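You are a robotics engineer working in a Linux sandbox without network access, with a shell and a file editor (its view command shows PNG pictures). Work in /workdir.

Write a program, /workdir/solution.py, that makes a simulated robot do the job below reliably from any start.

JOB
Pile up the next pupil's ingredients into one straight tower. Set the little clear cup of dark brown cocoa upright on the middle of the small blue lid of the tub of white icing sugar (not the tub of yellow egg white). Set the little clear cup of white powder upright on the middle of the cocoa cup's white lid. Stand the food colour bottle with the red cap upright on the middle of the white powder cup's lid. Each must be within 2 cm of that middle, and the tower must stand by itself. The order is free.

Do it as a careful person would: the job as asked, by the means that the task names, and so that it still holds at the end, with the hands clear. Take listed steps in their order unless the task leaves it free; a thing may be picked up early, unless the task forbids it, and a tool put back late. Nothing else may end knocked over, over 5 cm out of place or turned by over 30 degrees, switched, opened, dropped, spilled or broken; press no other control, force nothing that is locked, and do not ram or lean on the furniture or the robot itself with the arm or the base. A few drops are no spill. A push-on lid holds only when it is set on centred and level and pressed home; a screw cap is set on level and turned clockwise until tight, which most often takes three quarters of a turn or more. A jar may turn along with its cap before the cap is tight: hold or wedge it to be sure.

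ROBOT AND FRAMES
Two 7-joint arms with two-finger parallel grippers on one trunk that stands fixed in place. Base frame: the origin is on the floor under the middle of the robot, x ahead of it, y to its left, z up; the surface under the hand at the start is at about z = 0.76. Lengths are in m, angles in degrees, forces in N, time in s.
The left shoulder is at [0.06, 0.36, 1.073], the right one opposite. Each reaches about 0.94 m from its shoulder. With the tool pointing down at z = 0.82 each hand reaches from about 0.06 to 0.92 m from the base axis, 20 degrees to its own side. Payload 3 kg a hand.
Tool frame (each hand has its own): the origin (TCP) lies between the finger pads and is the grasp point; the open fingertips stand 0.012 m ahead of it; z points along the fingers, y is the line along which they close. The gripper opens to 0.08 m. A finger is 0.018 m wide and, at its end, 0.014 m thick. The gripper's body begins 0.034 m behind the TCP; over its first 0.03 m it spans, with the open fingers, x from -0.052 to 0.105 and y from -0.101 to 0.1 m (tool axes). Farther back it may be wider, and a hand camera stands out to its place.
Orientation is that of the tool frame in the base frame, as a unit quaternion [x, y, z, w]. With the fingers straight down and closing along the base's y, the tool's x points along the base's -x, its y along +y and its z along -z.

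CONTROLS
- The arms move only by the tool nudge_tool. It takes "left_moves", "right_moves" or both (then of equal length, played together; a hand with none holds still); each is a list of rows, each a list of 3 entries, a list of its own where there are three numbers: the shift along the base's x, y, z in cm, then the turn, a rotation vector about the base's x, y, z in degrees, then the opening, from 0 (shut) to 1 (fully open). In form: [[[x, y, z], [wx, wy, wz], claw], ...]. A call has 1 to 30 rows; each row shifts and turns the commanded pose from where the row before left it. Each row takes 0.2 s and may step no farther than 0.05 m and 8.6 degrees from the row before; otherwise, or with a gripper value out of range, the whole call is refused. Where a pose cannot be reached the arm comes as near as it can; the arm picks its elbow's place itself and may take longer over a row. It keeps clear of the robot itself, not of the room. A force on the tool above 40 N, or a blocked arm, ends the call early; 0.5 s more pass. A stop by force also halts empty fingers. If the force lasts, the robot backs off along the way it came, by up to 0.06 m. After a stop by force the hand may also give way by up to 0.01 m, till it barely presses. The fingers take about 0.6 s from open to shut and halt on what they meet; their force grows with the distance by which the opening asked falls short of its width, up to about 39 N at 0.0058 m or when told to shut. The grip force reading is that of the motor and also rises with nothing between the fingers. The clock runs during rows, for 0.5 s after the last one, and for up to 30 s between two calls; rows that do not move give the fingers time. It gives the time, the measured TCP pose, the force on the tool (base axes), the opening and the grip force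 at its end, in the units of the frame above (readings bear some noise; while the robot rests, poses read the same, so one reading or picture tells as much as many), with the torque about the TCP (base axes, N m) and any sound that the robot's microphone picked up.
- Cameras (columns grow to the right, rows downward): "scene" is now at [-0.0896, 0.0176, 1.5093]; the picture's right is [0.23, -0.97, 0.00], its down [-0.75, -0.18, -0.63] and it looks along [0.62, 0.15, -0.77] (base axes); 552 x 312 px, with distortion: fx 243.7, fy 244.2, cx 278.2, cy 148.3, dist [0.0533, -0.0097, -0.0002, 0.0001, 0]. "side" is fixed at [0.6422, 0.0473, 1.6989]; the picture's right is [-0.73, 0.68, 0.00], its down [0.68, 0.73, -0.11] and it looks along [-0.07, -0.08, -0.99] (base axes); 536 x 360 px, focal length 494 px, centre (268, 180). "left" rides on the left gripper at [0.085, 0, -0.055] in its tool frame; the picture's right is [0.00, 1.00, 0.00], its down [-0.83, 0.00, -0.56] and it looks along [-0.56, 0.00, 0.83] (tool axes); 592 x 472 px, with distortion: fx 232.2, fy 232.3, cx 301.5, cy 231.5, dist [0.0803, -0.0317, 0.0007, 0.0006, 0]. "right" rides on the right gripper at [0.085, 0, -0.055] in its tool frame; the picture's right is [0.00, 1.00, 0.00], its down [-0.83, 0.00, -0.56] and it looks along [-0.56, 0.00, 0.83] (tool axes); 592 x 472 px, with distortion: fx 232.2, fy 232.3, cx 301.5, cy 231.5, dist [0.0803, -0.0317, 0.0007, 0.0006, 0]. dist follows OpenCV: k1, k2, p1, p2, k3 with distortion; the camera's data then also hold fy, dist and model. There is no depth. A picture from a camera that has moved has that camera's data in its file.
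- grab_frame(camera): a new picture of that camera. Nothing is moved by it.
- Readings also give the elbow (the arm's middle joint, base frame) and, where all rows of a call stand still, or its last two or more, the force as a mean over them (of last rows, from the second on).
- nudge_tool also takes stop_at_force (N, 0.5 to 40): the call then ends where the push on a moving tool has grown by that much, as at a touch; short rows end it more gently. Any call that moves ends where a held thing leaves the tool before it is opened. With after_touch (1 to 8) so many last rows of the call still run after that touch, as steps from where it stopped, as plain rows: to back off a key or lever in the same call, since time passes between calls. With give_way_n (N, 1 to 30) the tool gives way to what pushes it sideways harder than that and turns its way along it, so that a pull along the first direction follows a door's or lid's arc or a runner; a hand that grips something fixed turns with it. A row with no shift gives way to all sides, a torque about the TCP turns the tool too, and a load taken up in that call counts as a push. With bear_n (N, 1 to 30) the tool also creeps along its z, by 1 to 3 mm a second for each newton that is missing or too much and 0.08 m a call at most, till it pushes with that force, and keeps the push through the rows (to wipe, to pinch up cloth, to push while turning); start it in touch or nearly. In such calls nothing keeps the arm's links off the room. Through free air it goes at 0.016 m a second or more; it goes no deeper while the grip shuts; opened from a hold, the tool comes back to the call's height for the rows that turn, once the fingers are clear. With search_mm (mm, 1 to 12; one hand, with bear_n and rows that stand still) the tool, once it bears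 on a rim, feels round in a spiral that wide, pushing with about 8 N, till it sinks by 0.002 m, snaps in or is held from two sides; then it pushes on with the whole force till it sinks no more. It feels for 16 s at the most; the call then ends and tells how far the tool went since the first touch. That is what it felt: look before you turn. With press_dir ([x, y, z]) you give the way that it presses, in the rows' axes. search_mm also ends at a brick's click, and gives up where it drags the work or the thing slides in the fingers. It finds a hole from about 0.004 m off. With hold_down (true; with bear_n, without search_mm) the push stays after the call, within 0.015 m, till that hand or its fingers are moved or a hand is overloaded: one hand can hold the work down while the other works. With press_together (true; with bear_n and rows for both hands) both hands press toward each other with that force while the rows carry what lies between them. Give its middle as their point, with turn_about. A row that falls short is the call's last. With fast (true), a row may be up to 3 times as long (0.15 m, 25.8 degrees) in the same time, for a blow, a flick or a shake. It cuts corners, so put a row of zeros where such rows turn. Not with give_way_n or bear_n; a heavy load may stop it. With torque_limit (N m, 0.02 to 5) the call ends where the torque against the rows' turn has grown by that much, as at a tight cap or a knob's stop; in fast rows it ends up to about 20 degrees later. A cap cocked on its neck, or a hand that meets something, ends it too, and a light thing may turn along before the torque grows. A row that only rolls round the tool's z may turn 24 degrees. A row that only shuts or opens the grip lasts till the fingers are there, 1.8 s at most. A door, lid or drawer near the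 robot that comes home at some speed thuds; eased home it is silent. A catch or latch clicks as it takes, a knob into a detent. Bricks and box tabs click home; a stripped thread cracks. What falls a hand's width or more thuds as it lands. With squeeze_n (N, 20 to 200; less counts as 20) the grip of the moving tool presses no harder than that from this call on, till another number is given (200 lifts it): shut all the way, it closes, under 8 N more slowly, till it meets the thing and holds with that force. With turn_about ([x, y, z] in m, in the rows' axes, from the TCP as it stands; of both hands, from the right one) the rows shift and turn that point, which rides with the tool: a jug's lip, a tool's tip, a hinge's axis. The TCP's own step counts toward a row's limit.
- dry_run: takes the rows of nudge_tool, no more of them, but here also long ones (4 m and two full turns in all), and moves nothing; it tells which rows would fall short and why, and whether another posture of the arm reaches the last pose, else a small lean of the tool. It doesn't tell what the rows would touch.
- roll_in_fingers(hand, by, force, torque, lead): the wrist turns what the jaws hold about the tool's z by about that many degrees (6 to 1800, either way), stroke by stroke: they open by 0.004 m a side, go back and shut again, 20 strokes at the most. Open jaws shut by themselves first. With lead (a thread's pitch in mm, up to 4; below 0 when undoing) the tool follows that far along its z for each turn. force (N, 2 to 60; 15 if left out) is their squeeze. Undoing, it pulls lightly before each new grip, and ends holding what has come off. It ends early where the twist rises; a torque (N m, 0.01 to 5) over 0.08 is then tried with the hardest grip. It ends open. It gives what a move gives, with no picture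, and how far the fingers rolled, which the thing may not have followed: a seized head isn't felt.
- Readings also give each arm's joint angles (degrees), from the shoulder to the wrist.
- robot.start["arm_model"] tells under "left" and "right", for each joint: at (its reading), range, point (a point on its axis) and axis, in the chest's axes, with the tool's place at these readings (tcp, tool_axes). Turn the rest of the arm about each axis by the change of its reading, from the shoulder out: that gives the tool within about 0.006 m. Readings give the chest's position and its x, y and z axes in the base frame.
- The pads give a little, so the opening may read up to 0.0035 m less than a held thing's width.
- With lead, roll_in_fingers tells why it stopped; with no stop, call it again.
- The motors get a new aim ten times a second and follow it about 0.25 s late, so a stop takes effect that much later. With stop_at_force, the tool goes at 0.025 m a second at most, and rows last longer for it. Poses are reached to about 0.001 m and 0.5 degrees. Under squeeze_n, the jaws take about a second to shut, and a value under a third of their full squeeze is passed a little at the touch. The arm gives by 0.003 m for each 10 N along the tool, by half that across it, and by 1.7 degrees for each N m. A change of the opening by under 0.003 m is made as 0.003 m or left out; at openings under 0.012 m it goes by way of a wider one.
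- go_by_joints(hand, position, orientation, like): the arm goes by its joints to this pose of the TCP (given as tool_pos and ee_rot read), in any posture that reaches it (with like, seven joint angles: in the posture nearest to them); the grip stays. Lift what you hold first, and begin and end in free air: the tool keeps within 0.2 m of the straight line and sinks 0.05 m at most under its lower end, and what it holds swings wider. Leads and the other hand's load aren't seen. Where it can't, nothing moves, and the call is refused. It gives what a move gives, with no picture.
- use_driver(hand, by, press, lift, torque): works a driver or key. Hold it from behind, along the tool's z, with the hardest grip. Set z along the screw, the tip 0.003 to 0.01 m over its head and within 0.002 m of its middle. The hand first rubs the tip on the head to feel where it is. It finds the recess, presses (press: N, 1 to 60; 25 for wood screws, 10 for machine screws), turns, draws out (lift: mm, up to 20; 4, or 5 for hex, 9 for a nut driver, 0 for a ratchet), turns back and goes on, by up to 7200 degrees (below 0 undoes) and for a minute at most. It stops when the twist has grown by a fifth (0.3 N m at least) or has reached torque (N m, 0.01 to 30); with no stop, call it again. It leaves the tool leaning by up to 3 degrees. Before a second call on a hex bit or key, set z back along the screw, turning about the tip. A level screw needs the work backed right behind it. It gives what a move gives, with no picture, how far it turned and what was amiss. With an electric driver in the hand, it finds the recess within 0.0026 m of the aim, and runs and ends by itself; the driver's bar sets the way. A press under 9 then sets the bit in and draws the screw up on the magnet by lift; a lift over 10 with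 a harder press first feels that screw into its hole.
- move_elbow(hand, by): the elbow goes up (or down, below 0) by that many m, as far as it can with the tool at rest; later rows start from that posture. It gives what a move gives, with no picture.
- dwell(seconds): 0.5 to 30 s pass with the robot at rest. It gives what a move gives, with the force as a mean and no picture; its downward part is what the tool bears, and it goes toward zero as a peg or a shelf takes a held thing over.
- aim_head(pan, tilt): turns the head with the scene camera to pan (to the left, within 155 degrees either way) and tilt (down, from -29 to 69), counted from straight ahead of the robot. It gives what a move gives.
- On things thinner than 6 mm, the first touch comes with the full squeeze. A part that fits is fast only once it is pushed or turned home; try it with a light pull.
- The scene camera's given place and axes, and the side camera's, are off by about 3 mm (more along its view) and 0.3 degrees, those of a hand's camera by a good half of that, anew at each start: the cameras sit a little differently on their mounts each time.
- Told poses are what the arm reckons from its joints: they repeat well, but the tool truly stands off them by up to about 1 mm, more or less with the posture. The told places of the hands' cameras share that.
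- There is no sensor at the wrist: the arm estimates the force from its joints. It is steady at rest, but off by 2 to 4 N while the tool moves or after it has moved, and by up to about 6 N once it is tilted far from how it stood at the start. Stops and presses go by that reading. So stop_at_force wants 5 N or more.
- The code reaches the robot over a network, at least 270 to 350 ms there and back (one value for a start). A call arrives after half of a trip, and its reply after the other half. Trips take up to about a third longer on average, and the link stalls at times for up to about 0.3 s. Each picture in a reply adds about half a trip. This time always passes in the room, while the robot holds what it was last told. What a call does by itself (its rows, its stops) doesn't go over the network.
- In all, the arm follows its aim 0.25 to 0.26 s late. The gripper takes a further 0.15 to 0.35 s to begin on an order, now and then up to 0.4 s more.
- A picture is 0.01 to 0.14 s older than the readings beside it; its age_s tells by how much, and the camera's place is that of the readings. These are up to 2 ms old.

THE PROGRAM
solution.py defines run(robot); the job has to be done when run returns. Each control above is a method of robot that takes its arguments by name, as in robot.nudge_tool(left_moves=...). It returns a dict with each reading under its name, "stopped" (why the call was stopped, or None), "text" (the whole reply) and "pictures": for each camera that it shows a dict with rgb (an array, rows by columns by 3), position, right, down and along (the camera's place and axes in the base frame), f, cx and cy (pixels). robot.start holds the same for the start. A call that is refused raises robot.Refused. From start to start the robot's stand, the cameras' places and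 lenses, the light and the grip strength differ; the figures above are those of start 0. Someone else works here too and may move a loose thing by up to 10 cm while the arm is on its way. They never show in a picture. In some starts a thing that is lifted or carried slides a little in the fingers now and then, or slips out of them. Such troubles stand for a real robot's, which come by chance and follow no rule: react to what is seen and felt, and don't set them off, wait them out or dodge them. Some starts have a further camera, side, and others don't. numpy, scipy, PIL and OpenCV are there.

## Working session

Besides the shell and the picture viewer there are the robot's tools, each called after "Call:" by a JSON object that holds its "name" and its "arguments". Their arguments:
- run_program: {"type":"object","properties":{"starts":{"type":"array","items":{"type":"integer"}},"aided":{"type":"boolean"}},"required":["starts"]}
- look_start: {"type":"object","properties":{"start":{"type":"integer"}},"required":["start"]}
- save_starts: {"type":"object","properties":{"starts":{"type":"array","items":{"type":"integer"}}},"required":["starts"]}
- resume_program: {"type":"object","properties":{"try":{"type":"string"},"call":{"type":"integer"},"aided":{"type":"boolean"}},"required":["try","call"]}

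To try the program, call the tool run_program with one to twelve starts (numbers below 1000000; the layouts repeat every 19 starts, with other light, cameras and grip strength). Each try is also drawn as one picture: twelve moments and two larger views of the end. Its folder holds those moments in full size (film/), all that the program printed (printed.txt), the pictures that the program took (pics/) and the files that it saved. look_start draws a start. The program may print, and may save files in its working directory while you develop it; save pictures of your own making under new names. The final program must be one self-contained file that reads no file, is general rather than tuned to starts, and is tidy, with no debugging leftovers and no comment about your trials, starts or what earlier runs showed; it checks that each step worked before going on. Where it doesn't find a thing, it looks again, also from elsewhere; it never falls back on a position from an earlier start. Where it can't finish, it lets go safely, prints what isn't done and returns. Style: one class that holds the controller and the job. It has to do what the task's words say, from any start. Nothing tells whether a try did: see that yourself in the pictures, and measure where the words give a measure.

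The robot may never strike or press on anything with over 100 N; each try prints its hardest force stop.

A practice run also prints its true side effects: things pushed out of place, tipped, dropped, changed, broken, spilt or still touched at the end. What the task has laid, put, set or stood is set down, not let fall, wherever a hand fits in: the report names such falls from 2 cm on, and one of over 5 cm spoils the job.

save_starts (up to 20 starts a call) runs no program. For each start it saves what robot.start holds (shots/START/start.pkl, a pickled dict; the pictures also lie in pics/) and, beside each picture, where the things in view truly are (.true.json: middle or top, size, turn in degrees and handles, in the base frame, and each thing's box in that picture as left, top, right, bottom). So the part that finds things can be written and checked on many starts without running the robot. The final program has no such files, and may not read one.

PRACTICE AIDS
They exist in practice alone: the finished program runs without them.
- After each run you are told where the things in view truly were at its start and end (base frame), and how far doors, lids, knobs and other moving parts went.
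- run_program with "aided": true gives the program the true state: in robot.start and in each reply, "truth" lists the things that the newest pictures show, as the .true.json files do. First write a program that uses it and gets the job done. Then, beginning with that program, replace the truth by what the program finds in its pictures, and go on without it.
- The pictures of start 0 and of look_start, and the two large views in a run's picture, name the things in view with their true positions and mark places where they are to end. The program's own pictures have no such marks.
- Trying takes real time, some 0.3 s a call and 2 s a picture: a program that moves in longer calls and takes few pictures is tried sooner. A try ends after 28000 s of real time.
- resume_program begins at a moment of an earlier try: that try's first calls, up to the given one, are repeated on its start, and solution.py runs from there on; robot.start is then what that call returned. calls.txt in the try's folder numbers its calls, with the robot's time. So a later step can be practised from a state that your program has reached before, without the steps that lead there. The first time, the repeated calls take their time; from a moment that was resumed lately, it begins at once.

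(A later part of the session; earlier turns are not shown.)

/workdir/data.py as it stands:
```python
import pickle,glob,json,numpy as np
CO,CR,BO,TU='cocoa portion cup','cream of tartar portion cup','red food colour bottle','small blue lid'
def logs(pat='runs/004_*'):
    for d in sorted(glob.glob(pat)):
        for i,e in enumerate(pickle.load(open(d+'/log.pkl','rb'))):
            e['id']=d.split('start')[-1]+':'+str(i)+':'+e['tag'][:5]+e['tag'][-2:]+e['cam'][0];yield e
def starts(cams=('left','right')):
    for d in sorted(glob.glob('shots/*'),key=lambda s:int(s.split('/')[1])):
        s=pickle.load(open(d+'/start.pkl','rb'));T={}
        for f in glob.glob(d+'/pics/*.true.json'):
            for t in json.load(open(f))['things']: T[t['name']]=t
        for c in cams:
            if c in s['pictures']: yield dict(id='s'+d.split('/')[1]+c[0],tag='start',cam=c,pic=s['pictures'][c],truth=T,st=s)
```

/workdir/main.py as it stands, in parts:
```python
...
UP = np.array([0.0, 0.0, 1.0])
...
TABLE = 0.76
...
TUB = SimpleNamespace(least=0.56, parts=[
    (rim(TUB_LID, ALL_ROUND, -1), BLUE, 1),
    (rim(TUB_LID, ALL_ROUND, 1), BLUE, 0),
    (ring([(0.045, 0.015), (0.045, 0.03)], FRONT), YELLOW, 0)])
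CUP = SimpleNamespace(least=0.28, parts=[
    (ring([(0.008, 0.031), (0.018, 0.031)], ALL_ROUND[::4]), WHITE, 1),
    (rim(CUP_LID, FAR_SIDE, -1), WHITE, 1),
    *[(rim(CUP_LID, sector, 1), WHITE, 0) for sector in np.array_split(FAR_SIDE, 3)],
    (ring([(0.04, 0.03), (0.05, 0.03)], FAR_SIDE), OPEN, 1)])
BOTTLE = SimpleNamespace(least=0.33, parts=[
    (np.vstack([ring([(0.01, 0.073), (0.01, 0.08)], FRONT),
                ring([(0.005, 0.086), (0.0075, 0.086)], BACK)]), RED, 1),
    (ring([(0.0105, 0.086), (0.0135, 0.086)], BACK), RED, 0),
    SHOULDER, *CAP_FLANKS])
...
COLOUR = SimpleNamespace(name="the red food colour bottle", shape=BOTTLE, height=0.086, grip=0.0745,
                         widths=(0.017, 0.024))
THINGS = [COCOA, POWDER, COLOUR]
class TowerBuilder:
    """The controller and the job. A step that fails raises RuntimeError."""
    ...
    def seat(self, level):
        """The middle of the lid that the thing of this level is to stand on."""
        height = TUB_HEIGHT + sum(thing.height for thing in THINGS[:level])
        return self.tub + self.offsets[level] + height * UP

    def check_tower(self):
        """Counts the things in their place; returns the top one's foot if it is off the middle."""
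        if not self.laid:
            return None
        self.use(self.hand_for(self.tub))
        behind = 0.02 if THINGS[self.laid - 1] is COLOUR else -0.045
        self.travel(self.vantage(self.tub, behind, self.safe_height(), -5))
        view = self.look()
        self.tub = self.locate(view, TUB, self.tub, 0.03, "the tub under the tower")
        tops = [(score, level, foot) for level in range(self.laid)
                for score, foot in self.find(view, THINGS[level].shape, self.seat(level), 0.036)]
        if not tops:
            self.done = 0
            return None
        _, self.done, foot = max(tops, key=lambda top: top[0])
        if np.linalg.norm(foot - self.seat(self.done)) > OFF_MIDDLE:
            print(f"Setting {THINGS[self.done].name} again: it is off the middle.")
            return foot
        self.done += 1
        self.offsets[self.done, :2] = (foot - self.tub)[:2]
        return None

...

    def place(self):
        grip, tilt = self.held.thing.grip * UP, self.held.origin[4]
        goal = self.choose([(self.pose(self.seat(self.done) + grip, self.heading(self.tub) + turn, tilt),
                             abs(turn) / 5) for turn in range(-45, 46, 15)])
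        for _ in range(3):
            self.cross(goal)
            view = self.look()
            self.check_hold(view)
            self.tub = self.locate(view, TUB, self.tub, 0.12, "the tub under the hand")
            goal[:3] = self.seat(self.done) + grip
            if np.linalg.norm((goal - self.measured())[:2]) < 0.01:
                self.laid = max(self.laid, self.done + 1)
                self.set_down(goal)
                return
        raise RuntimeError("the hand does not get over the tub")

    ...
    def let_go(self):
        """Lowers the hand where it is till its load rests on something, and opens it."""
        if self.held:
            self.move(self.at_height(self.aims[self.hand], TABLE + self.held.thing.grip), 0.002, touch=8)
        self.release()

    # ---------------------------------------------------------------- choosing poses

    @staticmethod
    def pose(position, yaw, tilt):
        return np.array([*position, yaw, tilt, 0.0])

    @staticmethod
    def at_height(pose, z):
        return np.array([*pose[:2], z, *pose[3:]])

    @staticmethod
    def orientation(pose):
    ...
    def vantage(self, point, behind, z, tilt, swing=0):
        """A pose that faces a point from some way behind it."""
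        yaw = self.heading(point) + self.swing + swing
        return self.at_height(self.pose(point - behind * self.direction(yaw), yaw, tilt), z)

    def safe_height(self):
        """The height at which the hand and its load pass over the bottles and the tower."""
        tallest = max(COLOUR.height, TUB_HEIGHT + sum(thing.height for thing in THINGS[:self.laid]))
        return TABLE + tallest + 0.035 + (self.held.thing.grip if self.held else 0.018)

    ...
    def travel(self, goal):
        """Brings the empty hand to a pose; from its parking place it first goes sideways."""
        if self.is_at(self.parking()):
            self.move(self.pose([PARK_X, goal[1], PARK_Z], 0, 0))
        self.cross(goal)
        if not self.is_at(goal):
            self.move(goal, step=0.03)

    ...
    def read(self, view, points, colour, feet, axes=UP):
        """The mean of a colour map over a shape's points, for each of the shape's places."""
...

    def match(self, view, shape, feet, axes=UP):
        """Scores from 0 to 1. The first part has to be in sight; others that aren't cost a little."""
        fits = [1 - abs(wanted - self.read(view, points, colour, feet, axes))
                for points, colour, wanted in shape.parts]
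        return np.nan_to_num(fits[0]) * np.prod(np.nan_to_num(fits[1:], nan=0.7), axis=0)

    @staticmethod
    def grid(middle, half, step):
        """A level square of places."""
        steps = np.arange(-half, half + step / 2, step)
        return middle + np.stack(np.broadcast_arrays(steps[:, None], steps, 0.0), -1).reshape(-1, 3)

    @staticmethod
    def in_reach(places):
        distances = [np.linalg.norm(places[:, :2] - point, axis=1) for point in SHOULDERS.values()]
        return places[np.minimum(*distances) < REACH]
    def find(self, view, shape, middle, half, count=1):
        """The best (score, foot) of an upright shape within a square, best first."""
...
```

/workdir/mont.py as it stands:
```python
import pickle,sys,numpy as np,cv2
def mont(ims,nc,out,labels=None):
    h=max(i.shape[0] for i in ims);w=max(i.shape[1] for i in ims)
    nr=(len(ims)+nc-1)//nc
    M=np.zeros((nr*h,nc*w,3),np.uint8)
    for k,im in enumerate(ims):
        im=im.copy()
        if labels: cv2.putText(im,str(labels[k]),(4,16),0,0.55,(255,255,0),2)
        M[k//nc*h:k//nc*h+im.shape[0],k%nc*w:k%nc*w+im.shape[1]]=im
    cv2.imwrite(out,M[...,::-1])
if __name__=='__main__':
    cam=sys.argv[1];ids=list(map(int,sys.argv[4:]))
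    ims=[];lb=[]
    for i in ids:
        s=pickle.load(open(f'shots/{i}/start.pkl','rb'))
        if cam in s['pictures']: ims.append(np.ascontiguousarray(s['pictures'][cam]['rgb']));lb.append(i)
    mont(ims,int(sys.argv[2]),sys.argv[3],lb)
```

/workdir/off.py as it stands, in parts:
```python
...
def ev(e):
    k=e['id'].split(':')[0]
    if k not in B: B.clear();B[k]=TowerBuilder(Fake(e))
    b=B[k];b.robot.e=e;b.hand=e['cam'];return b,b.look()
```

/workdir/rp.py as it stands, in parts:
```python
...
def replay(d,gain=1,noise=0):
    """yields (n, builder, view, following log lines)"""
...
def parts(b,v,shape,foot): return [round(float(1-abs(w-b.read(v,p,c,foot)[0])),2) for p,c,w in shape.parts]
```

```bash
cd /workdir && ls runs/016_start207 && cat runs/016_start207/printed.txt && grep -v nudge runs/016_start207/dev.log | cut -c1-200; cat off.py
```

```text
calls.txt
dev.log
film
film.png
pics
printed.txt
solution.py
Setback: the tub under the tower is not where it was looked for
Setback: the tub under the tower is not where it was looked for
The tower stands.
[11.4] look (0.11s) pic 1 right at [ 0.5608 -0.0804  1.0706  9.9842  0.01    0.1142]
[11.4] find (0.07s) TUB near [0.64 0.   0.76] 0.44: 0.89 [0.5683 0.0487 0.76  ]
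[11.4] check_tower (0.00s) done 0 laid 0 offsets [0. 0. 0. 0. 0. 0. 0. 0.]
[11.4] find (0.09s) CUP near [0.64 0.   0.76] 0.44: 0.47 [0.752  0.0993 0.76  ]; 0.42 [ 0.774 -0.053  0.76 ]
[14.5] look (0.08s) pic 2 right at [ 0.6331 -0.0618  0.8991 53.5355  9.7955  0.0681]
[14.5] find (0.01s) CUP near [0.752  0.0993 0.76  ] 0.02: 0.36 [0.7587 0.107  0.76  ]
[14.5] inspect_cup (0.09s) 0.34 [0.7587 0.107  0.76  ]
[17.0] look (0.08s) pic 3 right at [ 0.5897 -0.1321  0.8994 22.924  10.3302  0.1305]
[17.0] find (0.01s) CUP near [ 0.774 -0.053  0.76 ] 0.02: 0.50 [ 0.779 -0.049  0.76 ]
[17.0] inspect_cup (0.09s) 0.56 [ 0.779 -0.049  0.76 ]
[27.2] look (0.09s) pic 4 left at [  0.702    0.1263   0.9302 -19.9827   9.944   -0.2295]
[27.2] find (0.01s) CUP near [0.7587 0.107  0.76  ] 0.024: 0.74 [0.751  0.0967 0.76  ]
[27.2] choose (0.01s) [ 0.751   0.0967  0.7778 -5.8589  0.      0.    ]
[31.3] look (0.08s) pic 5 left at [ 0.7512  0.0964  0.8262 -5.9594  0.1144  0.006 ]
[31.3] find (0.01s) CUP near [0.751  0.0967 0.76  ] 0.012: 0.82 [0.7524 0.098  0.76  ]
[40.8] check_hold (0.00s) slide 0.0000 w 0.0493 F 16.8
[43.3] check_hold (0.00s) slide 0.0000 w 0.0493 F 16.5
[43.3] choose (0.00s) [  0.5683   0.0487   0.8368 -61.4847   0.       0.    ]
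[46.2] look (0.08s) pic 6 left at [  0.5675   0.0485   0.8987 -61.3379   0.0986   0.0585]
[46.2] check_hold (0.00s) slide 0.0000 w 0.0493 F 20.8
[46.2] find (0.02s) TUB near [0.5683 0.0487 0.76  ] 0.12: 0.80 [0.569  0.0484 0.76  ]
[71.4] look (0.07s) pic 7 right at [ 0.5612 -0.0797  1.069   9.756  -0.0947  0.2382]
[71.4] find (0.07s) TUB near [0.64 0.   0.76] 0.44: 0.86 [0.569 0.049 0.76 ]
[74.4] look (0.08s) pic 8 right at [ 0.6038  0.0783  0.901  38.9366 -5.1116 -0.0166]
[74.4] find (0.01s) TUB near [0.569 0.049 0.76 ] 0.03: 0.68 [0.572  0.0463 0.76  ]
[74.4] find (0.01s) CUP near [0.572  0.0463 0.819 ] 0.036: 0.50 [0.5687 0.0483 0.819 ]
[74.4] check_tower (0.10s) done 1 laid 1 offsets [ 0.      0.     -0.0033  0.002   0.      0.      0.      0.    ]
[74.4] find (0.12s) CUP near [0.64 0.   0.76] 0.44: 0.42 [ 0.775  -0.0533  0.76  ]
[77.8] look (0.08s) pic 9 right at [ 0.7194 -0.0755  0.9299 23.6193  9.7697  0.1853]
[77.8] find (0.01s) CUP near [ 0.775  -0.0533  0.76  ] 0.024: 0.61 [ 0.7717 -0.0519  0.76  ]
[77.8] choose (0.01s) [ 0.7717 -0.0519  0.7778 23.4081 10.      0.    ]
[81.6] look (0.08s) pic 10 right at [ 0.7705 -0.0501  0.8249 23.6193  9.7697  0.1853]
[81.6] find (0.01s) CUP near [ 0.7717 -0.0519  0.76  ] 0.012: 0.52 [ 0.7744 -0.0505  0.76  ]
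[91.7] check_hold (0.00s) slide 0.0000 w 0.0493 F 16.2
[94.2] check_hold (0.00s) slide 0.0000 w 0.0493 F 16.3
[94.2] choose (0.00s) [ 0.5687  0.0483  0.8668 38.4339 10.      0.    ]
[97.5] look (0.05s) pic 11 right at [ 0.5682  0.0481  0.9016 38.4232 10.1215  0.117 ]
[97.5] check_hold (0.00s) slide 0.0000 w 0.0493 F 20.8
[97.5] find (0.01s) TUB near [0.572  0.0463 0.76  ] 0.12: 0.58 [0.5696 0.0461 0.76  ]
[114.2] look (0.06s) pic 12 right at [ 0.5596 -0.0807  1.0695  9.9842 -0.2284  0.0199]
[114.2] find (0.06s) TUB near [0.64 0.   0.76] 0.44: 0.67 [0.5683 0.048  0.76  ]
[116.7] look (0.06s) pic 13 right at [ 0.6026  0.0753  0.932  39.0767 -5.4072 -0.1499]
[116.7] find (0.00s) TUB near [0.5683 0.048  0.76  ] 0.03: 
[116.7] check_tower RAISED RuntimeError('the tub under the tower is not where it was looked for')
[119.3] look (0.06s) pic 14 right at [ 0.4997  0.0294  1.0692 14.9319  0.0298  0.2271]
[119.3] find (0.03s) TUB near [0.64 0.   0.76] 0.44: 0.66 [0.569 0.047 0.76 ]
[122.3] look (0.06s) pic 15 right at [ 0.5922  0.0852  0.9318 59.0306 -5.4469 -0.0788]
[122.3] find (0.00s) TUB near [0.569 0.047 0.76 ] 0.03: 
[122.3] check_tower RAISED RuntimeError('the tub under the tower is not where it was looked for')
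[126.3] look (0.06s) pic 16 right at [ 0.5601 -0.2498  1.0697  5.1583 -0.      0.    ]
[126.3] find (0.05s) TUB near [0.64 0.   0.76] 0.44: 0.72 [0.5683 0.0507 0.76  ]
[130.2] look (0.06s) pic 17 right at [ 0.6114  0.0635  0.9327 19.1392 -5.0885  0.1604]
[130.2] find (0.00s) TUB near [0.5683 0.0507 0.76  ] 0.03: 0.65 [0.5703 0.0471 0.76  ]
[130.2] find (0.01s) CUP near [0.5703 0.0471 0.819 ] 0.036: 
[130.2] find (0.01s) CUP near [0.567  0.0491 0.849 ] 0.036: 0.47 [0.564  0.0451 0.849 ]
[130.2] check_tower (0.08s) done 2 laid 2 offsets [ 0.      0.     -0.0033  0.002  -0.0063 -0.002   0.      0.    ]
[130.2] find (0.04s) BOTTLE near [0.64 0.   0.76] 0.44: 0.70 [ 0.6    -0.1203  0.76  ]
[130.2] find_lying (0.13s) 
[133.8] look (0.06s) pic 18 right at [ 0.5406 -0.1238  0.9864  4.0254  9.8699 -0.0026]
[133.8] find (0.00s) BOTTLE near [ 0.6    -0.1203  0.76  ] 0.024: 0.85 [ 0.6003 -0.1226  0.76  ]
[133.8] choose (0.01s) [ 0.6003 -0.1226  0.8345 23.72    0.      0.    ]
[138.5] look (0.06s) pic 19 right at [ 0.6002 -0.1226  0.8816 23.9012 -0.1359 -0.0884]
[138.5] find (0.00s) BOTTLE near [ 0.6003 -0.1226  0.76  ] 0.012: 0.95 [ 0.6033 -0.1209  0.76  ]
[147.6] look (0.06s) pic 20 right at [ 0.6037 -0.1212  0.8362 23.7655 -0.      0.    ]
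[149.8] look (0.06s) pic 21 right at [ 0.6034 -0.1218  0.8498 23.7655 -0.1121  0.0236]
[149.8] check_hold (0.06s) slide 0.0000 w 0.0192 F 17.1
[153.3] look (0.06s) pic 22 right at [ 0.6031 -0.1216  0.9892 23.7655 -0.1121  0.0236]
[153.3] check_hold (0.06s) slide 0.0000 w 0.0192 F 16.4
[153.3] choose (0.00s) [ 0.564   0.0451  0.9535 38.5817  0.      0.    ]
[156.6] look (0.07s) pic 23 right at [ 0.5635  0.0448  0.9894 38.645  -0.      0.    ]
[156.6] check_hold (0.00s) slide 0.0000 w 0.0192 F 16.8
[156.6] find (0.01s) TUB near [0.5703 0.0471 0.76  ] 0.12: 0.63 [0.5699 0.0464 0.76  ]
[173.8] look (0.06s) pic 24 right at [ 0.5599 -0.2505  1.0691  5.1593 -0.3279  0.3589]
[173.8] find (0.04s) TUB near [0.64 0.   0.76] 0.44: 0.73 [0.568  0.0507 0.76  ]
[176.8] look (0.06s) pic 25 right at [ 0.5479  0.0444  1.0172 18.8986 -5.3728 -0.1521]
[176.8] find (0.00s) TUB near [0.568  0.0507 0.76  ] 0.03: 0.65 [0.5696 0.0467 0.76  ]
[176.8] find (0.01s) CUP near [0.5696 0.0467 0.819 ] 0.036: 
[176.8] find (0.01s) CUP near [0.5663 0.0487 0.849 ] 0.036: 
[176.8] find (0.00s) BOTTLE near [0.5633 0.0447 0.879 ] 0.036: 0.99 [0.5646 0.0407 0.879 ]
[176.8] check_tower (0.08s) done 3 laid 3 offsets [ 0.      0.     -0.0033  0.002  -0.0063 -0.002  -0.005  -0.006 ]
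import numpy as np,cv2,os,collections,importlib
import main as M
from main import *
from data import *
GAIN=float(os.environ.get('GAIN',1));NOISE=float(os.environ.get('NOISE',0));BLUR=float(os.environ.get('BLUR',0))
class Fake:
    Refused=KeyError
    def __init__(s,e): s.start=e['st'];s.e=e
    def grab_frame(s,camera):
        p=dict(s.e['pic']);im=p['rgb'].astype(np.float32)
        if BLUR: im=cv2.GaussianBlur(im,(0,0),BLUR)
        p['rgb']=np.clip(im*GAIN+np.random.randn(*im.shape)*NOISE,0,255)
        return {**s.e['st'],'pictures':{camera:p}}
    def dry_run(s,**k): return {'text':'ok'}
B={}
def ev(e):
    k=e['id'].split(':')[0]
    if k not in B: B.clear();B[k]=TowerBuilder(Fake(e))
    b=B[k];b.robot.e=e;b.hand=e['cam'];return b,b.look()
```

```bash
cd /workdir && cat > z11.py <<'E'
from rp import *
import sys
d=sys.argv[1];want=[int(a) for a in sys.argv[2:]]
ims=[];lab=[]
for n,b,v,rest in replay(d):
    if n in want:
        im=np.array(v['rgb'],np.uint8);ims.append(im);lab.append(str(n))
mont(ims,3,'v/m.png',lab)
E
python z11.py runs/016_start207 8 11 13 15 17 25; cat data.py; cat runs/016_start207/pics/001*.json; ls runs/016_start207/pics | head -8
```

```text
import pickle,glob,json,numpy as np
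CO,CR,BO,TU='cocoa portion cup','cream of tartar portion cup','red food colour bottle','small blue lid'
def logs(pat='runs/004_*'):
    for d in sorted(glob.glob(pat)):
        for i,e in enumerate(pickle.load(open(d+'/log.pkl','rb'))):
            e['id']=d.split('start')[-1]+':'+str(i)+':'+e['tag'][:5]+e['tag'][-2:]+e['cam'][0];yield e
def starts(cams=('left','right')):
    for d in sorted(glob.glob('shots/*'),key=lambda s:int(s.split('/')[1])):
        s=pickle.load(open(d+'/start.pkl','rb'));T={}
        for f in glob.glob(d+'/pics/*.true.json'):
            for t in json.load(open(f))['things']: T[t['name']]=t
        for c in cams:
            if c in s['pictures']: yield dict(id='s'+d.split('/')[1]+c[0],tag='start',cam=c,pic=s['pictures'][c],truth=T,st=s)
000_left.json
000_left.png
000_right.json
000_right.png
000_scene.json
000_scene.png
000_side.json
000_side.pngcat: 'runs/016_start207/pics/001*.json': No such file or directory
```

View /workdir/v/m.png

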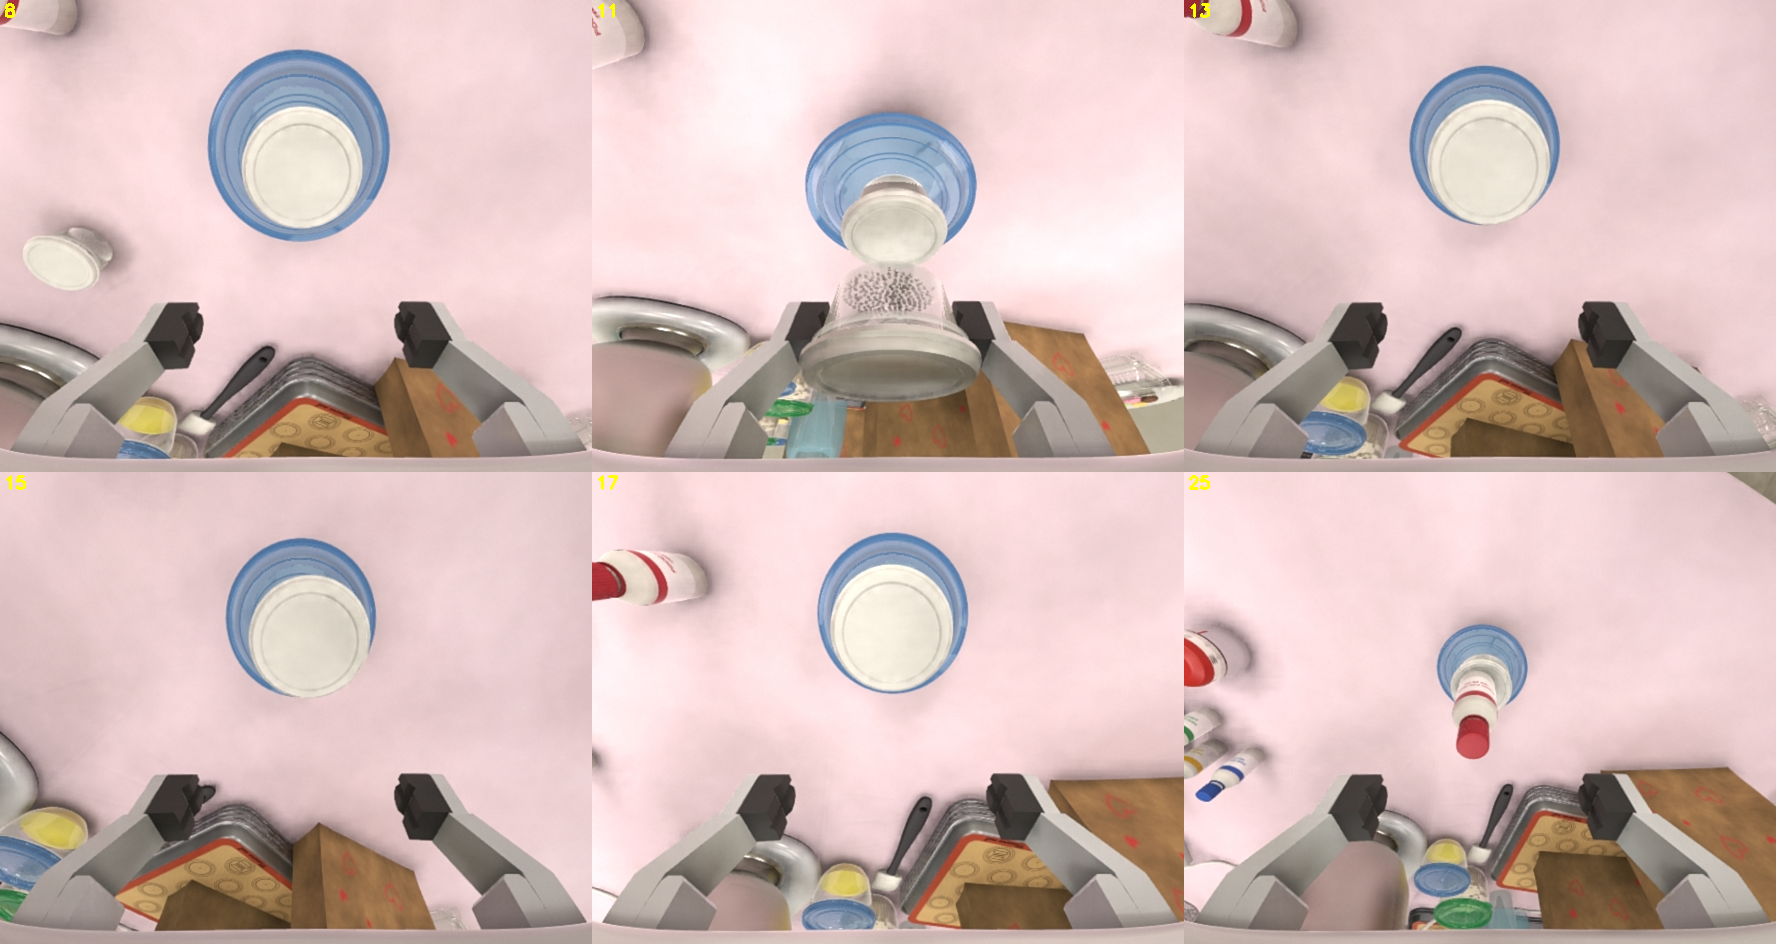

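```bash
cd /workdir && ls runs | head -40 | tr '\n' ' '; cat > z12.py <<'E'
from off import *
import collections
n=0
for e in logs():
    if e['id'].startswith('100:'):
        print(e['id'],e['tag'],e['cam'],list(e.keys()), np.round(e['pic']['position'],3))
e=next(logs());print({k:v for k,v in e['truth'].items() if k in (CO,CR,BO,TU)})
E
python z12.py
```

```text
002_start2 003_start2 004_start100 004_start101 004_start102 004_start103 004_start104 004_start105 004_start106 004_start107 005_start103 005_start104 005_start2 006_start200 006_start201 006_start202 006_start203 007_start203 008_start203 009_start203 010_start200 011_start200 012_start200 012_start201 012_start202 012_start203 013_start103 013_start104 013_start2 014_start103 014_start104 014_start2 015_start200 015_start202 015_start203 016_start204 016_start205 016_start206 016_start207 016_start208 100:0:surveeyr survey right ['tag', 'cam', 'pic', 'truth', 'st', 'id'] [ 0.476 -0.095  1.124]
100:1:lowowr low right ['tag', 'cam', 'pic', 'truth', 'st', 'id'] [ 0.432 -0.107  0.968]
100:2:cocoa:Al cocoa portion cup:A left ['tag', 'cam', 'pic', 'truth', 'st', 'id'] [0.566 0.155 0.984]
100:3:cocoa:Bl cocoa portion cup:B left ['tag', 'cam', 'pic', 'truth', 'st', 'id'] [0.622 0.133 0.88 ]
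100:4:cocoa:Dl cocoa portion cup:D left ['tag', 'cam', 'pic', 'truth', 'st', 'id'] [0.622 0.133 0.832]
100:5:cocoa:Fl cocoa portion cup:F left ['tag', 'cam', 'pic', 'truth', 'st', 'id'] [0.622 0.133 0.848]
100:6:cocoa:Hl cocoa portion cup:H left ['tag', 'cam', 'pic', 'truth', 'st', 'id'] [0.442 0.083 0.949]
100:7:cocoa:Il cocoa portion cup:I left ['tag', 'cam', 'pic', 'truth', 'st', 'id'] [0.441 0.084 0.899]
100:8:cocoa:Kl cocoa portion cup:K left ['tag', 'cam', 'pic', 'truth', 'st', 'id'] [0.441 0.084 0.944]
100:9:cocoa:Ll cocoa portion cup:L left ['tag', 'cam', 'pic', 'truth', 'st', 'id'] [0.414 0.095 1.055]
100:10:cream:Ar cream of tartar portion cup:A right ['tag', 'cam', 'pic', 'truth', 'st', 'id'] [ 0.588 -0.112  0.984]
100:11:cream:Br cream of tartar portion cup:B right ['tag', 'cam', 'pic', 'truth', 'st', 'id'] [ 0.642 -0.087  0.879]
100:12:cream:Dr cream of tartar portion cup:D right ['tag', 'cam', 'pic', 'truth', 'st', 'id'] [ 0.642 -0.086  0.832]
100:13:cream:Fr cream of tartar portion cup:F right ['tag', 'cam', 'pic', 'truth', 'st', 'id'] [ 0.642 -0.087  0.847]
100:14:cream:Hr cream of tartar portion cup:H right ['tag', 'cam', 'pic', 'truth', 'st', 'id'] [0.443 0.012 0.951]
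100:15:cream:Ir cream of tartar portion cup:I right ['tag', 'cam', 'pic', 'truth', 'st', 'id'] [0.443 0.012 0.93 ]
100:16:cream:Kr cream of tartar portion cup:K right ['tag', 'cam', 'pic', 'truth', 'st', 'id'] [0.442 0.013 0.973]
100:17:cream:Lr cream of tartar portion cup:L right ['tag', 'cam', 'pic', 'truth', 'st', 'id'] [ 0.414 -0.     1.054]
100:18:red f:Ar red food colour bottle:A right ['tag', 'cam', 'pic', 'truth', 'st', 'id'] [ 0.419 -0.184  1.041]
100:19:red f:Br red food colour bottle:B right ['tag', 'cam', 'pic', 'truth', 'st', 'id'] [ 0.473 -0.158  0.935]
100:20:red f:Dr red food colour bottle:D right ['tag', 'cam', 'pic', 'truth', 'st', 'id'] [ 0.473 -0.158  0.894]
100:21:red f:Fr red food colour bottle:F right ['tag', 'cam', 'pic', 'truth', 'st', 'id'] [ 0.473 -0.158  0.909]
100:22:red f:Hr red food colour bottle:H right ['tag', 'cam', 'pic', 'truth', 'st', 'id'] [0.443 0.013 1.043]
100:23:red f:Ir red food colour bottle:I right ['tag', 'cam', 'pic', 'truth', 'st', 'id'] [0.442 0.012 1.02 ]
100:24:red f:Kr red food colour bottle:K right ['tag', 'cam', 'pic', 'truth', 'st', 'id'] [0.442 0.012 1.059]
100:25:red f:Lr red food colour bottle:L right ['tag', 'cam', 'pic', 'truth', 'st', 'id'] [ 4.160e-01 -1.000e-03  1.099e+00]
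{'cocoa portion cup': {'name': 'cocoa portion cup', 'centre': [0.7, 0.1, 0.774], 'size': [0.052, 0.05, 0.028], 'yaw': -90.0, 'tilt': 0, 'foot_top_z': [0.76, 0.788]}, 'small blue lid': {'name': 'small blue lid', 'centre': [0.52, 0.05, 0.818], 'size': [0.109, 0.109, 0.008], 'yaw': -90.0, 'tilt': 0, 'foot_top_z': [0.814, 0.821]}, 'cream of tartar portion cup': {'name': 'cream of tartar portion cup', 'centre': [0.72, -0.05, 0.774], 'size': [0.052, 0.05, 0.028], 'yaw': -90.0, 'tilt': 0, 'foot_top_z': [0.76, 0.788]}, 'red food colour bottle': {'name': 'red food colour bottle', 'centre': [0.55, -0.12, 0.801], 'size': [0.032, 0.032, 0.083], 'yaw': -90.0, 'tilt': 0, 'foot_top_z': [0.76, 0.843]}}
```

```bash
cd /workdir && cat > z12.py <<'E'
from off import *
import collections
R=collections.defaultdict(list)
def fit(b,v,shape,foot,shifts):
    best=None
    for d in shifts:
        w=dict(v,position=v['position']+d*np.array(v['along']))
        f=foot
        for step,h in((0.001,0.008),(0.0003,0.0012)):
            g=b.grid(f,h,step);s=b.match(w,shape,g);f=g[s.argmax()]
        if best is None or s.max()>best[0]: best=(s.max(),f,d)
    return best
for e in logs():
    t=e['tag'];T=e['truth'];jobs=[]
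    if t=='survey' or t[-1] in 'HL': jobs.append(('tub'+t[-1],TUB,TU,None))
    if t[-2:] in(':A',':B',':L'):
        nm=t[:-2];jobs.append((nm[:3]+t[-1],BOTTLE if nm==BO else CUP,nm,None))
    if not jobs: continue
    b,v=ev(e)
    for lab,sh,nm,_ in jobs:
        if nm not in T: continue
        c=T[nm]['centre'];foot=np.array([c[0],c[1],0.76 if nm==TU else T[nm]['foot_top_z'][0]])
        a=fit(b,v,sh,foot,[0]);z=fit(b,v,sh,foot,np.arange(-.01,.0101,.002))
        R[e['id'].split(':')[0]+e['cam'][0]].append((lab,a[0],np.linalg.norm(a[1]-foot)*1e3,z[0],np.linalg.norm(z[1]-foot)*1e3,z[2]*1e3))
for k,L in R.items():
    print(k,' | '.join(f'{l} {a:.2f} {b:.1f}>{c:.2f} {d:.1f} {e:+.0f}' for l,a,b,c,d,e in L))
A=np.array([x[1:] for L in R.values() for x in L]);print(A.mean(0),A.max(0),A.min(0))
E
python z12.py
```

```text
100r tuby 0.98 3.0>0.98 3.5 +2 | creA 0.73 2.9>0.85 2.7 +10 | creB 0.94 2.4>0.96 2.6 +2 | tubH 0.76 2.6>0.76 2.6 +0 | tubL 0.71 3.2>0.71 3.2 +0 | creL 0.73 2.3>0.86 2.1 +10 | redA 0.63 2.9>0.75 3.0 -10 | redB 0.78 2.6>0.89 3.5 -10 | tubH 0.71 3.2>0.71 3.0 +2 | tubL 0.71 3.1>0.71 3.1 +0 | redL 0.85 2.8>0.97 3.0 -10
100l cocA 0.76 1.6>0.83 3.3 +10 | cocB 0.96 2.4>0.96 2.4 +0 | tubH 0.80 2.0>0.82 2.8 -2 | tubL 0.99 1.8>0.99 1.8 +0 | cocL 0.86 2.2>0.94 2.4 +8
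101r tuby 0.95 1.7>0.96 1.6 +2 | creA 0.74 1.3>0.84 0.3 +10 | creB 0.90 1.6>0.90 1.6 +0 | tubH 0.72 2.0>0.72 2.0 +0 | tubL 0.72 2.1>0.72 2.1 +0 | creL 0.78 1.3>0.87 0.7 +8 | redA 0.63 0.8>0.76 0.9 -10 | redB 0.78 1.3>0.91 1.2 -10 | tubH 0.70 1.7>0.70 1.3 +2 | tubL 0.71 2.3>0.72 1.4 +2 | redL 0.85 1.7>0.96 0.4 -10
101l cocA 0.74 4.4>0.82 3.7 +10 | cocB 0.95 4.0>0.95 4.0 +0 | tubH 0.89 3.7>0.89 3.7 +0 | tubL 0.90 4.3>0.90 4.3 +0 | cocL 0.82 3.7>0.91 3.7 +8
102r tuby 0.91 1.5>0.97 1.0 +6 | creA 0.63 3.1>0.83 1.7 +10 | creB 0.69 4.5>0.98 1.7 +6 | tubH 0.66 1.7>0.74 2.4 +6 | tubL 0.68 0.4>0.72 2.3 +6 | creL 0.63 4.1>0.85 3.0 +10 | redA 0.75 3.0>0.85 3.0 -10 | redB 0.90 3.8>0.92 4.9 -4 | tubH 0.67 0.7>0.70 2.4 +6 | tubL 0.68 0.7>0.72 2.0 +6 | redL 0.94 3.0>0.98 5.4 -10
102l cocA 0.76 2.4>0.83 3.3 +10 | cocB 0.97 2.8>0.97 2.8 +0 | tubH 0.80 2.6>0.81 2.6 -2 | tubL 0.98 3.1>0.98 3.0 -2 | cocL 0.90 2.7>0.94 2.9 +6
103r tuby 0.97 0.8>0.97 0.8 +0 | creA 0.79 0.8>0.86 0.8 +8 | creB 0.97 0.0>0.97 0.0 +0 | tubH 0.77 0.8>0.77 1.0 -2 | tubL 0.71 0.3>0.71 0.3 +0 | creL 0.81 1.6>0.88 0.3 +8 | redA 0.69 0.4>0.81 0.5 -10 | redB 0.76 0.7>0.91 2.5 -10 | tubH 0.75 1.4>0.75 1.4 +0 | redA 0.70 0.3>0.84 0.8 -10 | redB 0.80 0.8>0.94 3.3 -10 | tubH 0.75 1.8>0.75 1.8 +0 | redA 0.65 1.2>0.78 1.0 -10 | redB 0.74 0.8>0.91 2.8 -10 | tubH 0.71 1.0>0.71 1.0 +0 | tubL 0.72 0.8>0.72 0.8 +0 | redL 0.85 0.7>0.96 2.0 -10
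103l cocA 0.77 1.3>0.86 2.8 +10 | cocB 0.94 1.8>0.98 2.5 +2 | tubH 0.81 2.2>0.81 2.2 +0 | tubL 0.98 1.3>0.99 1.3 +2 | cocL 0.86 2.5>0.94 2.6 +8
104r tuby 0.97 1.6>0.99 2.3 +2 | creA 0.69 2.2>0.83 0.3 +10 | creB 0.92 1.4>0.96 0.4 +2 | tubH 0.76 0.8>0.76 0.8 +0 | tubL 0.71 1.3>0.72 1.7 +2 | creL 0.72 2.8>0.87 1.7 +10 | redA 0.70 1.7>0.81 2.4 -10 | redB 0.84 1.3>0.93 3.4 -8 | tubH 0.70 1.3>0.71 1.7 +2 | tubL 0.71 1.6>0.72 2.4 +2 | redL 0.87 1.3>0.96 3.4 -10
104l cocA 0.66 3.0>0.73 2.0 +10 | cocB 0.97 2.4>0.97 2.4 +0 | tubH 0.81 3.2>0.83 3.0 -2 | tubL 0.96 3.6>0.96 3.6 +0 | cocL 0.74 2.4>0.76 2.3 +4
105r tuby 0.94 3.0>0.95 2.9 +2 | creA 0.71 3.1>0.82 2.7 +10 | creB 0.88 2.9>0.92 3.4 +2 | tubH 0.71 3.7>0.72 3.4 +2 | tubL 0.72 3.8>0.72 3.8 +0 | creL 0.77 3.1>0.88 2.3 +10 | redA 0.55 2.4>0.66 2.6 -10 | redB 0.79 2.5>0.91 2.6 -10 | tubH 0.70 3.9>0.70 3.2 +2 | tubL 0.71 3.5>0.72 3.1 +2 | redL 0.83 3.0>0.96 3.0 -10
105l cocA 0.77 3.8>0.84 3.2 +8 | cocB 0.94 2.9>0.94 2.2 +2 | tubH 0.89 2.8>0.89 3.0 -2 | tubL 0.97 3.5>0.97 3.5 +0 | cocL 0.86 3.4>0.94 3.1 +8
106r tuby 0.97 1.0>0.97 0.3 -2 | creA 0.81 0.8>0.85 0.4 +6 | creB 0.95 1.7>0.96 1.2 -2 | tubH 0.74 0.8>0.76 0.4 -2 | tubL 0.72 1.0>0.72 0.4 -2 | creL 0.83 1.6>0.89 0.8 +8 | redA 0.63 0.8>0.76 0.8 -10 | redB 0.69 1.0>0.87 2.2 -10 | tubH 0.71 1.4>0.71 1.4 +0 | tubL 0.71 1.3>0.71 1.3 +0 | redL 0.84 0.7>0.97 1.6 -10
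106l cocA 0.76 0.8>0.83 2.0 +10 | cocB 0.97 1.0>0.97 1.0 +0 | tubH 0.82 0.8>0.83 1.0 -2 | tubL 0.97 0.5>0.97 0.5 +0 | cocL 0.81 1.7>0.87 2.0 +6
107r tuby 0.96 0.7>0.98 2.0 +4 | creA 0.72 2.0>0.84 0.5 +10 | creB 0.89 1.7>0.97 1.6 +4 | tubH 0.75 1.7>0.76 1.5 +2 | tubL 0.71 1.0>0.71 1.5 +2 | creL 0.69 2.6>0.87 1.7 +10 | redA 0.67 1.7>0.78 1.7 -10 | redB 0.84 1.7>0.93 4.3 -10 | tubH 0.70 1.0>0.70 1.6 +2 | tubL 0.71 1.5>0.72 2.1 +4 | redL 0.90 1.4>0.98 2.7 -10
107l cocA 0.75 2.4>0.84 1.5 +10 | cocB 0.95 2.0>0.97 1.6 +2 | tubH 0.83 2.1>0.83 2.1 +0 | tubL 0.98 2.1>0.98 2.1 +2 | cocL 0.84 1.8>0.94 1.7 +10
[0.79930354 2.01757841 0.85322417 2.13010651 0.64179104] [ 0.985987    4.51220567  0.98869311  5.39351462 10.        ] [  0.55445829   0.           0.66064213   0.         -10.        ]
```

```bash
cd /workdir && cp main.py main_v2.py && python - <<'E'
s=open('main.py').read()
old=s[s.index('    def match(self, view, shape, feet, axes=UP):'):s.index('    @staticmethod\n    def grid')]
new='''    def match(self, view, shape, feet, axes=UP):
        """Scores from 0 to 1. The first part has to be in sight; others that aren't cost a little.

        As the camera's place is least sure along its view, the shape is tried at three depths.
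        """
        sights = feet + shape.parts[0][0][:, 2].mean() * axes - view["position"]
        sights /= np.linalg.norm(sights, axis=1, keepdims=True)
        scores = []
        for depth in (-0.006, 0, 0.006):
            fits = [1 - abs(wanted - self.read(view, points, colour, feet + depth * sights, axes))
                    for points, colour, wanted in shape.parts]
            scores.append(np.nan_to_num(fits[0]) * np.prod(np.nan_to_num(fits[1:], nan=0.7), axis=0))
        return np.max(scores, axis=0)

'''
open('main.py','w').write(s.replace(old,new))
E
cat > z12.py <<'E'
from off import *
import collections,main_v2
R=collections.defaultdict(list)
def fit(b,v,shape,foot,m):
    f=foot
    for step,h in((0.001,0.008),(0.0003,0.0012)):
        g=b.grid(f,h,step);s=m(b,v,shape,g);f=g[s.argmax()]
    return s.max(),f
for e in logs():
    t=e['tag'];T=e['truth'];jobs=[]
    if t=='survey' or t[-1] in 'HL': jobs.append(('tub'+t[-1],TUB,TU,None))
    if t[-2:] in(':A',':B',':L'):
        nm=t[:-2];jobs.append((nm[:3]+t[-1],BOTTLE if nm==BO else CUP,nm,None))
    if not jobs: continue
    b,v=ev(e)
    for lab,sh,nm,_ in jobs:
        if nm not in T: continue
        c=T[nm]['centre'];foot=np.array([c[0],c[1],0.76 if nm==TU else T[nm]['foot_top_z'][0]])
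        a=fit(b,v,sh,foot,main_v2.TowerBuilder.match);z=fit(b,v,sh,foot,TowerBuilder.match)
        R[lab].append((a[0],np.linalg.norm(a[1]-foot)*1e3,z[0],np.linalg.norm(z[1]-foot)*1e3))
for k,L in R.items():
    A=np.array(L);print(k,A.mean(0).round(2),A.max(0).round(2),A.min(0).round(2))
E
python z12.py
cat > z13.py <<'E'
from rp import *
import sys,main_v2
for d in sys.argv[1:]:
  print(d)
  for n,b,v,rest in replay(d):
    for l in rest:
        m=re.search(r'find \S+ (\w+) near \[(.*?)\] (\S+): (.*)',l)
        if not m: continue
        sh=dict(TUB=TUB,CUP=CUP,BOTTLE=BOTTLE)[m[1]];mid=np.array(m[2].split(),float)
        r=b.find(v,sh,mid,float(m[3]),5 if m[1]=='CUP' and m[3]=='0.44' else 1)
        print(n,m[1],m[3],mid[2],'|',m[4],'=>','; '.join(f'{a:.2f} {f[:2].round(4)}' for a,f in r))
E
python z13.py runs/016_start207
```

```text
tuby [0.96 1.66 0.97 1.63] [0.98 3.05 0.98 3.05] [0.91 0.67 0.94 0.42]
cocA [0.75 2.45 0.81 2.52] [0.77 4.36 0.86 4.31] [0.66 0.76 0.72 1.04]
cocB [0.96 2.41 0.96 2.42] [0.97 4.   0.97 4.  ] [0.94 1.04 0.94 1.04]
tubH [0.75 1.96 0.76 2.01] [0.89 3.94 0.89 3.94] [0.66 0.72 0.7  0.76]
tubL [0.8  2.02 0.8  2.06] [0.99 4.31 0.99 4.31] [0.68 0.3  0.71 0.3 ]
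cocL [0.84 2.55 0.9  2.8 ] [0.9  3.7  0.94 3.67] [0.74 1.7  0.75 2.  ]
creA [0.73 2.01 0.82 1.82] [0.81 3.08 0.85 3.67] [0.63 0.76 0.76 0.42]
creB [0.89 2.03 0.94 1.67] [0.97 4.51 0.98 3.47] [0.69 0.   0.88 0.  ]
creL [0.75 2.44 0.85 2.04] [0.83 4.07 0.89 3.4 ] [0.63 1.33 0.8  0.67]
redA [0.66 1.52 0.74 1.42] [0.75 3.01 0.82 3.11] [0.55 0.3  0.62 0.3 ]
redB [0.79 1.67 0.89 1.68] [0.9  3.83 0.92 4.06] [0.69 0.67 0.83 0.5 ]
redL [0.87 1.83 0.94 1.91] [0.94 3.01 0.97 3.31] [0.83 0.67 0.92 0.5 ]
runs/016_start207
1 TUB 0.44 0.76 | 0.89 [0.5683 0.0487 0.76  ] => 0.98 [0.5683 0.0487]
1 CUP 0.44 0.76 | 0.47 [0.752  0.0993 0.76  ]; 0.42 [ 0.774 -0.053  0.76 ] => 0.50 [0.752  0.0993]; 0.46 [ 0.7734 -0.0533]
2 CUP 0.02 0.76 | 0.36 [0.7587 0.107  0.76  ] => 0.40 [0.7583 0.1066]
3 CUP 0.02 0.76 | 0.50 [ 0.779 -0.049  0.76 ] => 0.56 [ 0.7783 -0.0493]
4 CUP 0.024 0.76 | 0.74 [0.751  0.0967 0.76  ] => 0.84 [0.7504 0.0973]
5 CUP 0.012 0.76 | 0.82 [0.7524 0.098  0.76  ] => 0.97 [0.7513 0.098 ]
6 TUB 0.12 0.76 | 0.80 [0.569  0.0484 0.76  ] => 0.80 [0.569  0.0484]
7 TUB 0.44 0.76 | 0.86 [0.569 0.049 0.76 ] => 0.97 [0.5693 0.0487]
8 TUB 0.03 0.76 | 0.68 [0.572  0.0463 0.76  ] => 1.00 [0.57   0.0467]
8 CUP 0.036 0.819 | 0.50 [0.5687 0.0483 0.819 ] => 0.98 [0.5679 0.0479]
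8 CUP 0.44 0.76 | 0.42 [ 0.775  -0.0533  0.76  ] => 0.76 [ 0.7793 -0.0583]
9 CUP 0.024 0.76 | 0.61 [ 0.7717 -0.0519  0.76  ] => 0.74 [ 0.7713 -0.0523]
10 CUP 0.012 0.76 | 0.52 [ 0.7744 -0.0505  0.76  ] => 0.90 [ 0.7727 -0.0509]
11 TUB 0.12 0.76 | 0.58 [0.5696 0.0461 0.76  ] => 0.73 [0.5717 0.048 ]
12 TUB 0.44 0.76 | 0.67 [0.5683 0.048  0.76  ] => 0.71 [0.5687 0.0487]
13 TUB 0.03 0.76 |  => 0.76 [0.5706 0.0477]
14 TUB 0.44 0.76 | 0.66 [0.569 0.047 0.76 ] => 0.72 [0.57  0.047]
15 TUB 0.03 0.76 |  => 0.70 [0.5713 0.048 ]
16 TUB 0.44 0.76 | 0.72 [0.5683 0.0507 0.76  ] => 0.76 [0.5687 0.0513]
17 TUB 0.03 0.76 | 0.65 [0.5703 0.0471 0.76  ] => 0.93 [0.5703 0.0471]
17 CUP 0.036 0.819 |  => 
17 CUP 0.036 0.849 | 0.47 [0.564  0.0451 0.849 ] => 0.94 [0.563  0.0448]
17 BOTTLE 0.44 0.76 | 0.70 [ 0.6    -0.1203  0.76  ] => 
18 BOTTLE 0.024 0.76 | 0.85 [ 0.6003 -0.1226  0.76  ] => 0.90 [ 0.6004 -0.1226]
19 BOTTLE 0.012 0.76 | 0.95 [ 0.6033 -0.1209  0.76  ] => 0.95 [ 0.6036 -0.1206]
23 TUB 0.12 0.76 | 0.63 [0.5699 0.0464 0.76  ] => 0.71 [0.5706 0.0468]
24 TUB 0.44 0.76 | 0.73 [0.568  0.0507 0.76  ] => 0.76 [0.5683 0.0513]
25 TUB 0.03 0.76 | 0.65 [0.5696 0.0467 0.76  ] => 0.74 [0.5703 0.0467]
25 CUP 0.036 0.819 |  => 
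25 CUP 0.036 0.849 |  => 
25 BOTTLE 0.036 0.879 | 0.99 [0.5646 0.0407 0.879 ] => 1.00 [0.5652 0.0407]
```

```bash
cd /workdir && python - <<'E'
s=open('main.py').read()
def rep(a,b):
    global s
    assert s.count(a)==1,a
    s=s.replace(a,b)
rep('''        behind = 0.02 if THINGS[self.laid - 1] is COLOUR else -0.045
        self.travel(self.vantage(self.tub, behind, self.safe_height(), -5))
''','''        behind = 0.02 if THINGS[self.laid - 1] is COLOUR else -0.045
        self.travel(self.vantage(self.tub, behind, max(self.safe_height(), TABLE + 0.21), -5))
''')
rep("self.seat(level), 0.036)]","self.seat(level), 0.044)]")
rep('''            goal[:3] = self.seat(self.done) + grip
''','''            goal[:3] = self.seat(self.done) - self.offsets[self.done] / 2 + grip
''')
rep('''    def place(self):
''','''    def place(self):
        """Aims halfway between the middles of the lid below and the tub, to keep the tower straight."""
''')
open('main.py','w').write(s)
E
for d in 013_start104 012_start202 015_start202 005_start2 005_start103 005_start104 006_start203; do echo == $d; tail -5 runs/$d/printed.txt | cut -c1-200; wc -l runs/$d/calls.txt; done; sed -n 80,100p runs/006_start203/calls.txt | cut -c1-200
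```

```text
== 013_start104
30 runs/013_start104/calls.txt
== 012_start202
24 runs/012_start202/calls.txt
== 015_start202
120 runs/015_start202/calls.txt
== 005_start2
done
15 runs/005_start2/calls.txt
== 005_start103
done
112 runs/005_start103/calls.txt
== 005_start104
done
116 runs/005_start104/calls.txt
== 006_start203
Setback: the red food colour bottle is not in sight
Setback: the red food colour bottle is not in sight
Standing up the red food colour bottle: it lies on its side.
Setback: the right hand does not reach the place
Not done: the red food colour bottle was not seen in its place on the tower.
192 runs/006_start203/calls.txt
80 127.2 s dry_run
81 129.5 s nudge_tool
82 129.8 s grab_frame
83 131.1 s nudge_tool
84 133.4 s nudge_tool
85 136.8 s nudge_tool
86 139.1 s nudge_tool
87 141.3 s nudge_tool
88 143.4 s nudge_tool
89 146.0 s nudge_tool
90 146.3 s grab_frame
91 149.2 s nudge_tool
92 149.6 s grab_frame
93 151.7 s nudge_tool
94 152.0 s grab_frame
95 154.6 s nudge_tool
96 154.9 s grab_frame
97 157.1 s nudge_tool
98 157.4 s grab_frame
99 158.0 s dry_run
100 158.3 s dry_run
```

```bash
cd /workdir && python - <<'E'
import cv2,glob
from mont import mont
ims=[];lab=[]
for d in '013_start104 012_start202 015_start202 005_start2 005_start103 005_start104 006_start203'.split():
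    fs=sorted(glob.glob(f'runs/{d}/film/*'));print(d,fs[-2:])
    im=cv2.imread(fs[-2])[...,::-1];ims.append(cv2.resize(im,(600,int(600*im.shape[0]/im.shape[1]))));lab.append(d)
mont(ims,3,'v/m.png',lab)
E
```

```text
013_start104 ['runs/013_start104/film/10_67s.png', 'runs/013_start104/film/11_71s.png']
012_start202 ['runs/012_start202/film/10_41s.png', 'runs/012_start202/film/11_46s.png']
015_start202 ['runs/015_start202/film/10_199s.png', 'runs/015_start202/film/11_233s.png']
005_start2 ['runs/005_start2/film/10_27s.png', 'runs/005_start2/film/11_27s.png']
005_start103 ['runs/005_start103/film/10_183s.png', 'runs/005_start103/film/11_204s.png']
005_start104 ['runs/005_start104/film/10_190s.png', 'runs/005_start104/film/11_224s.png']
006_start203 ['runs/006_start203/film/10_234s.png', 'runs/006_start203/film/11_266s.png']
```

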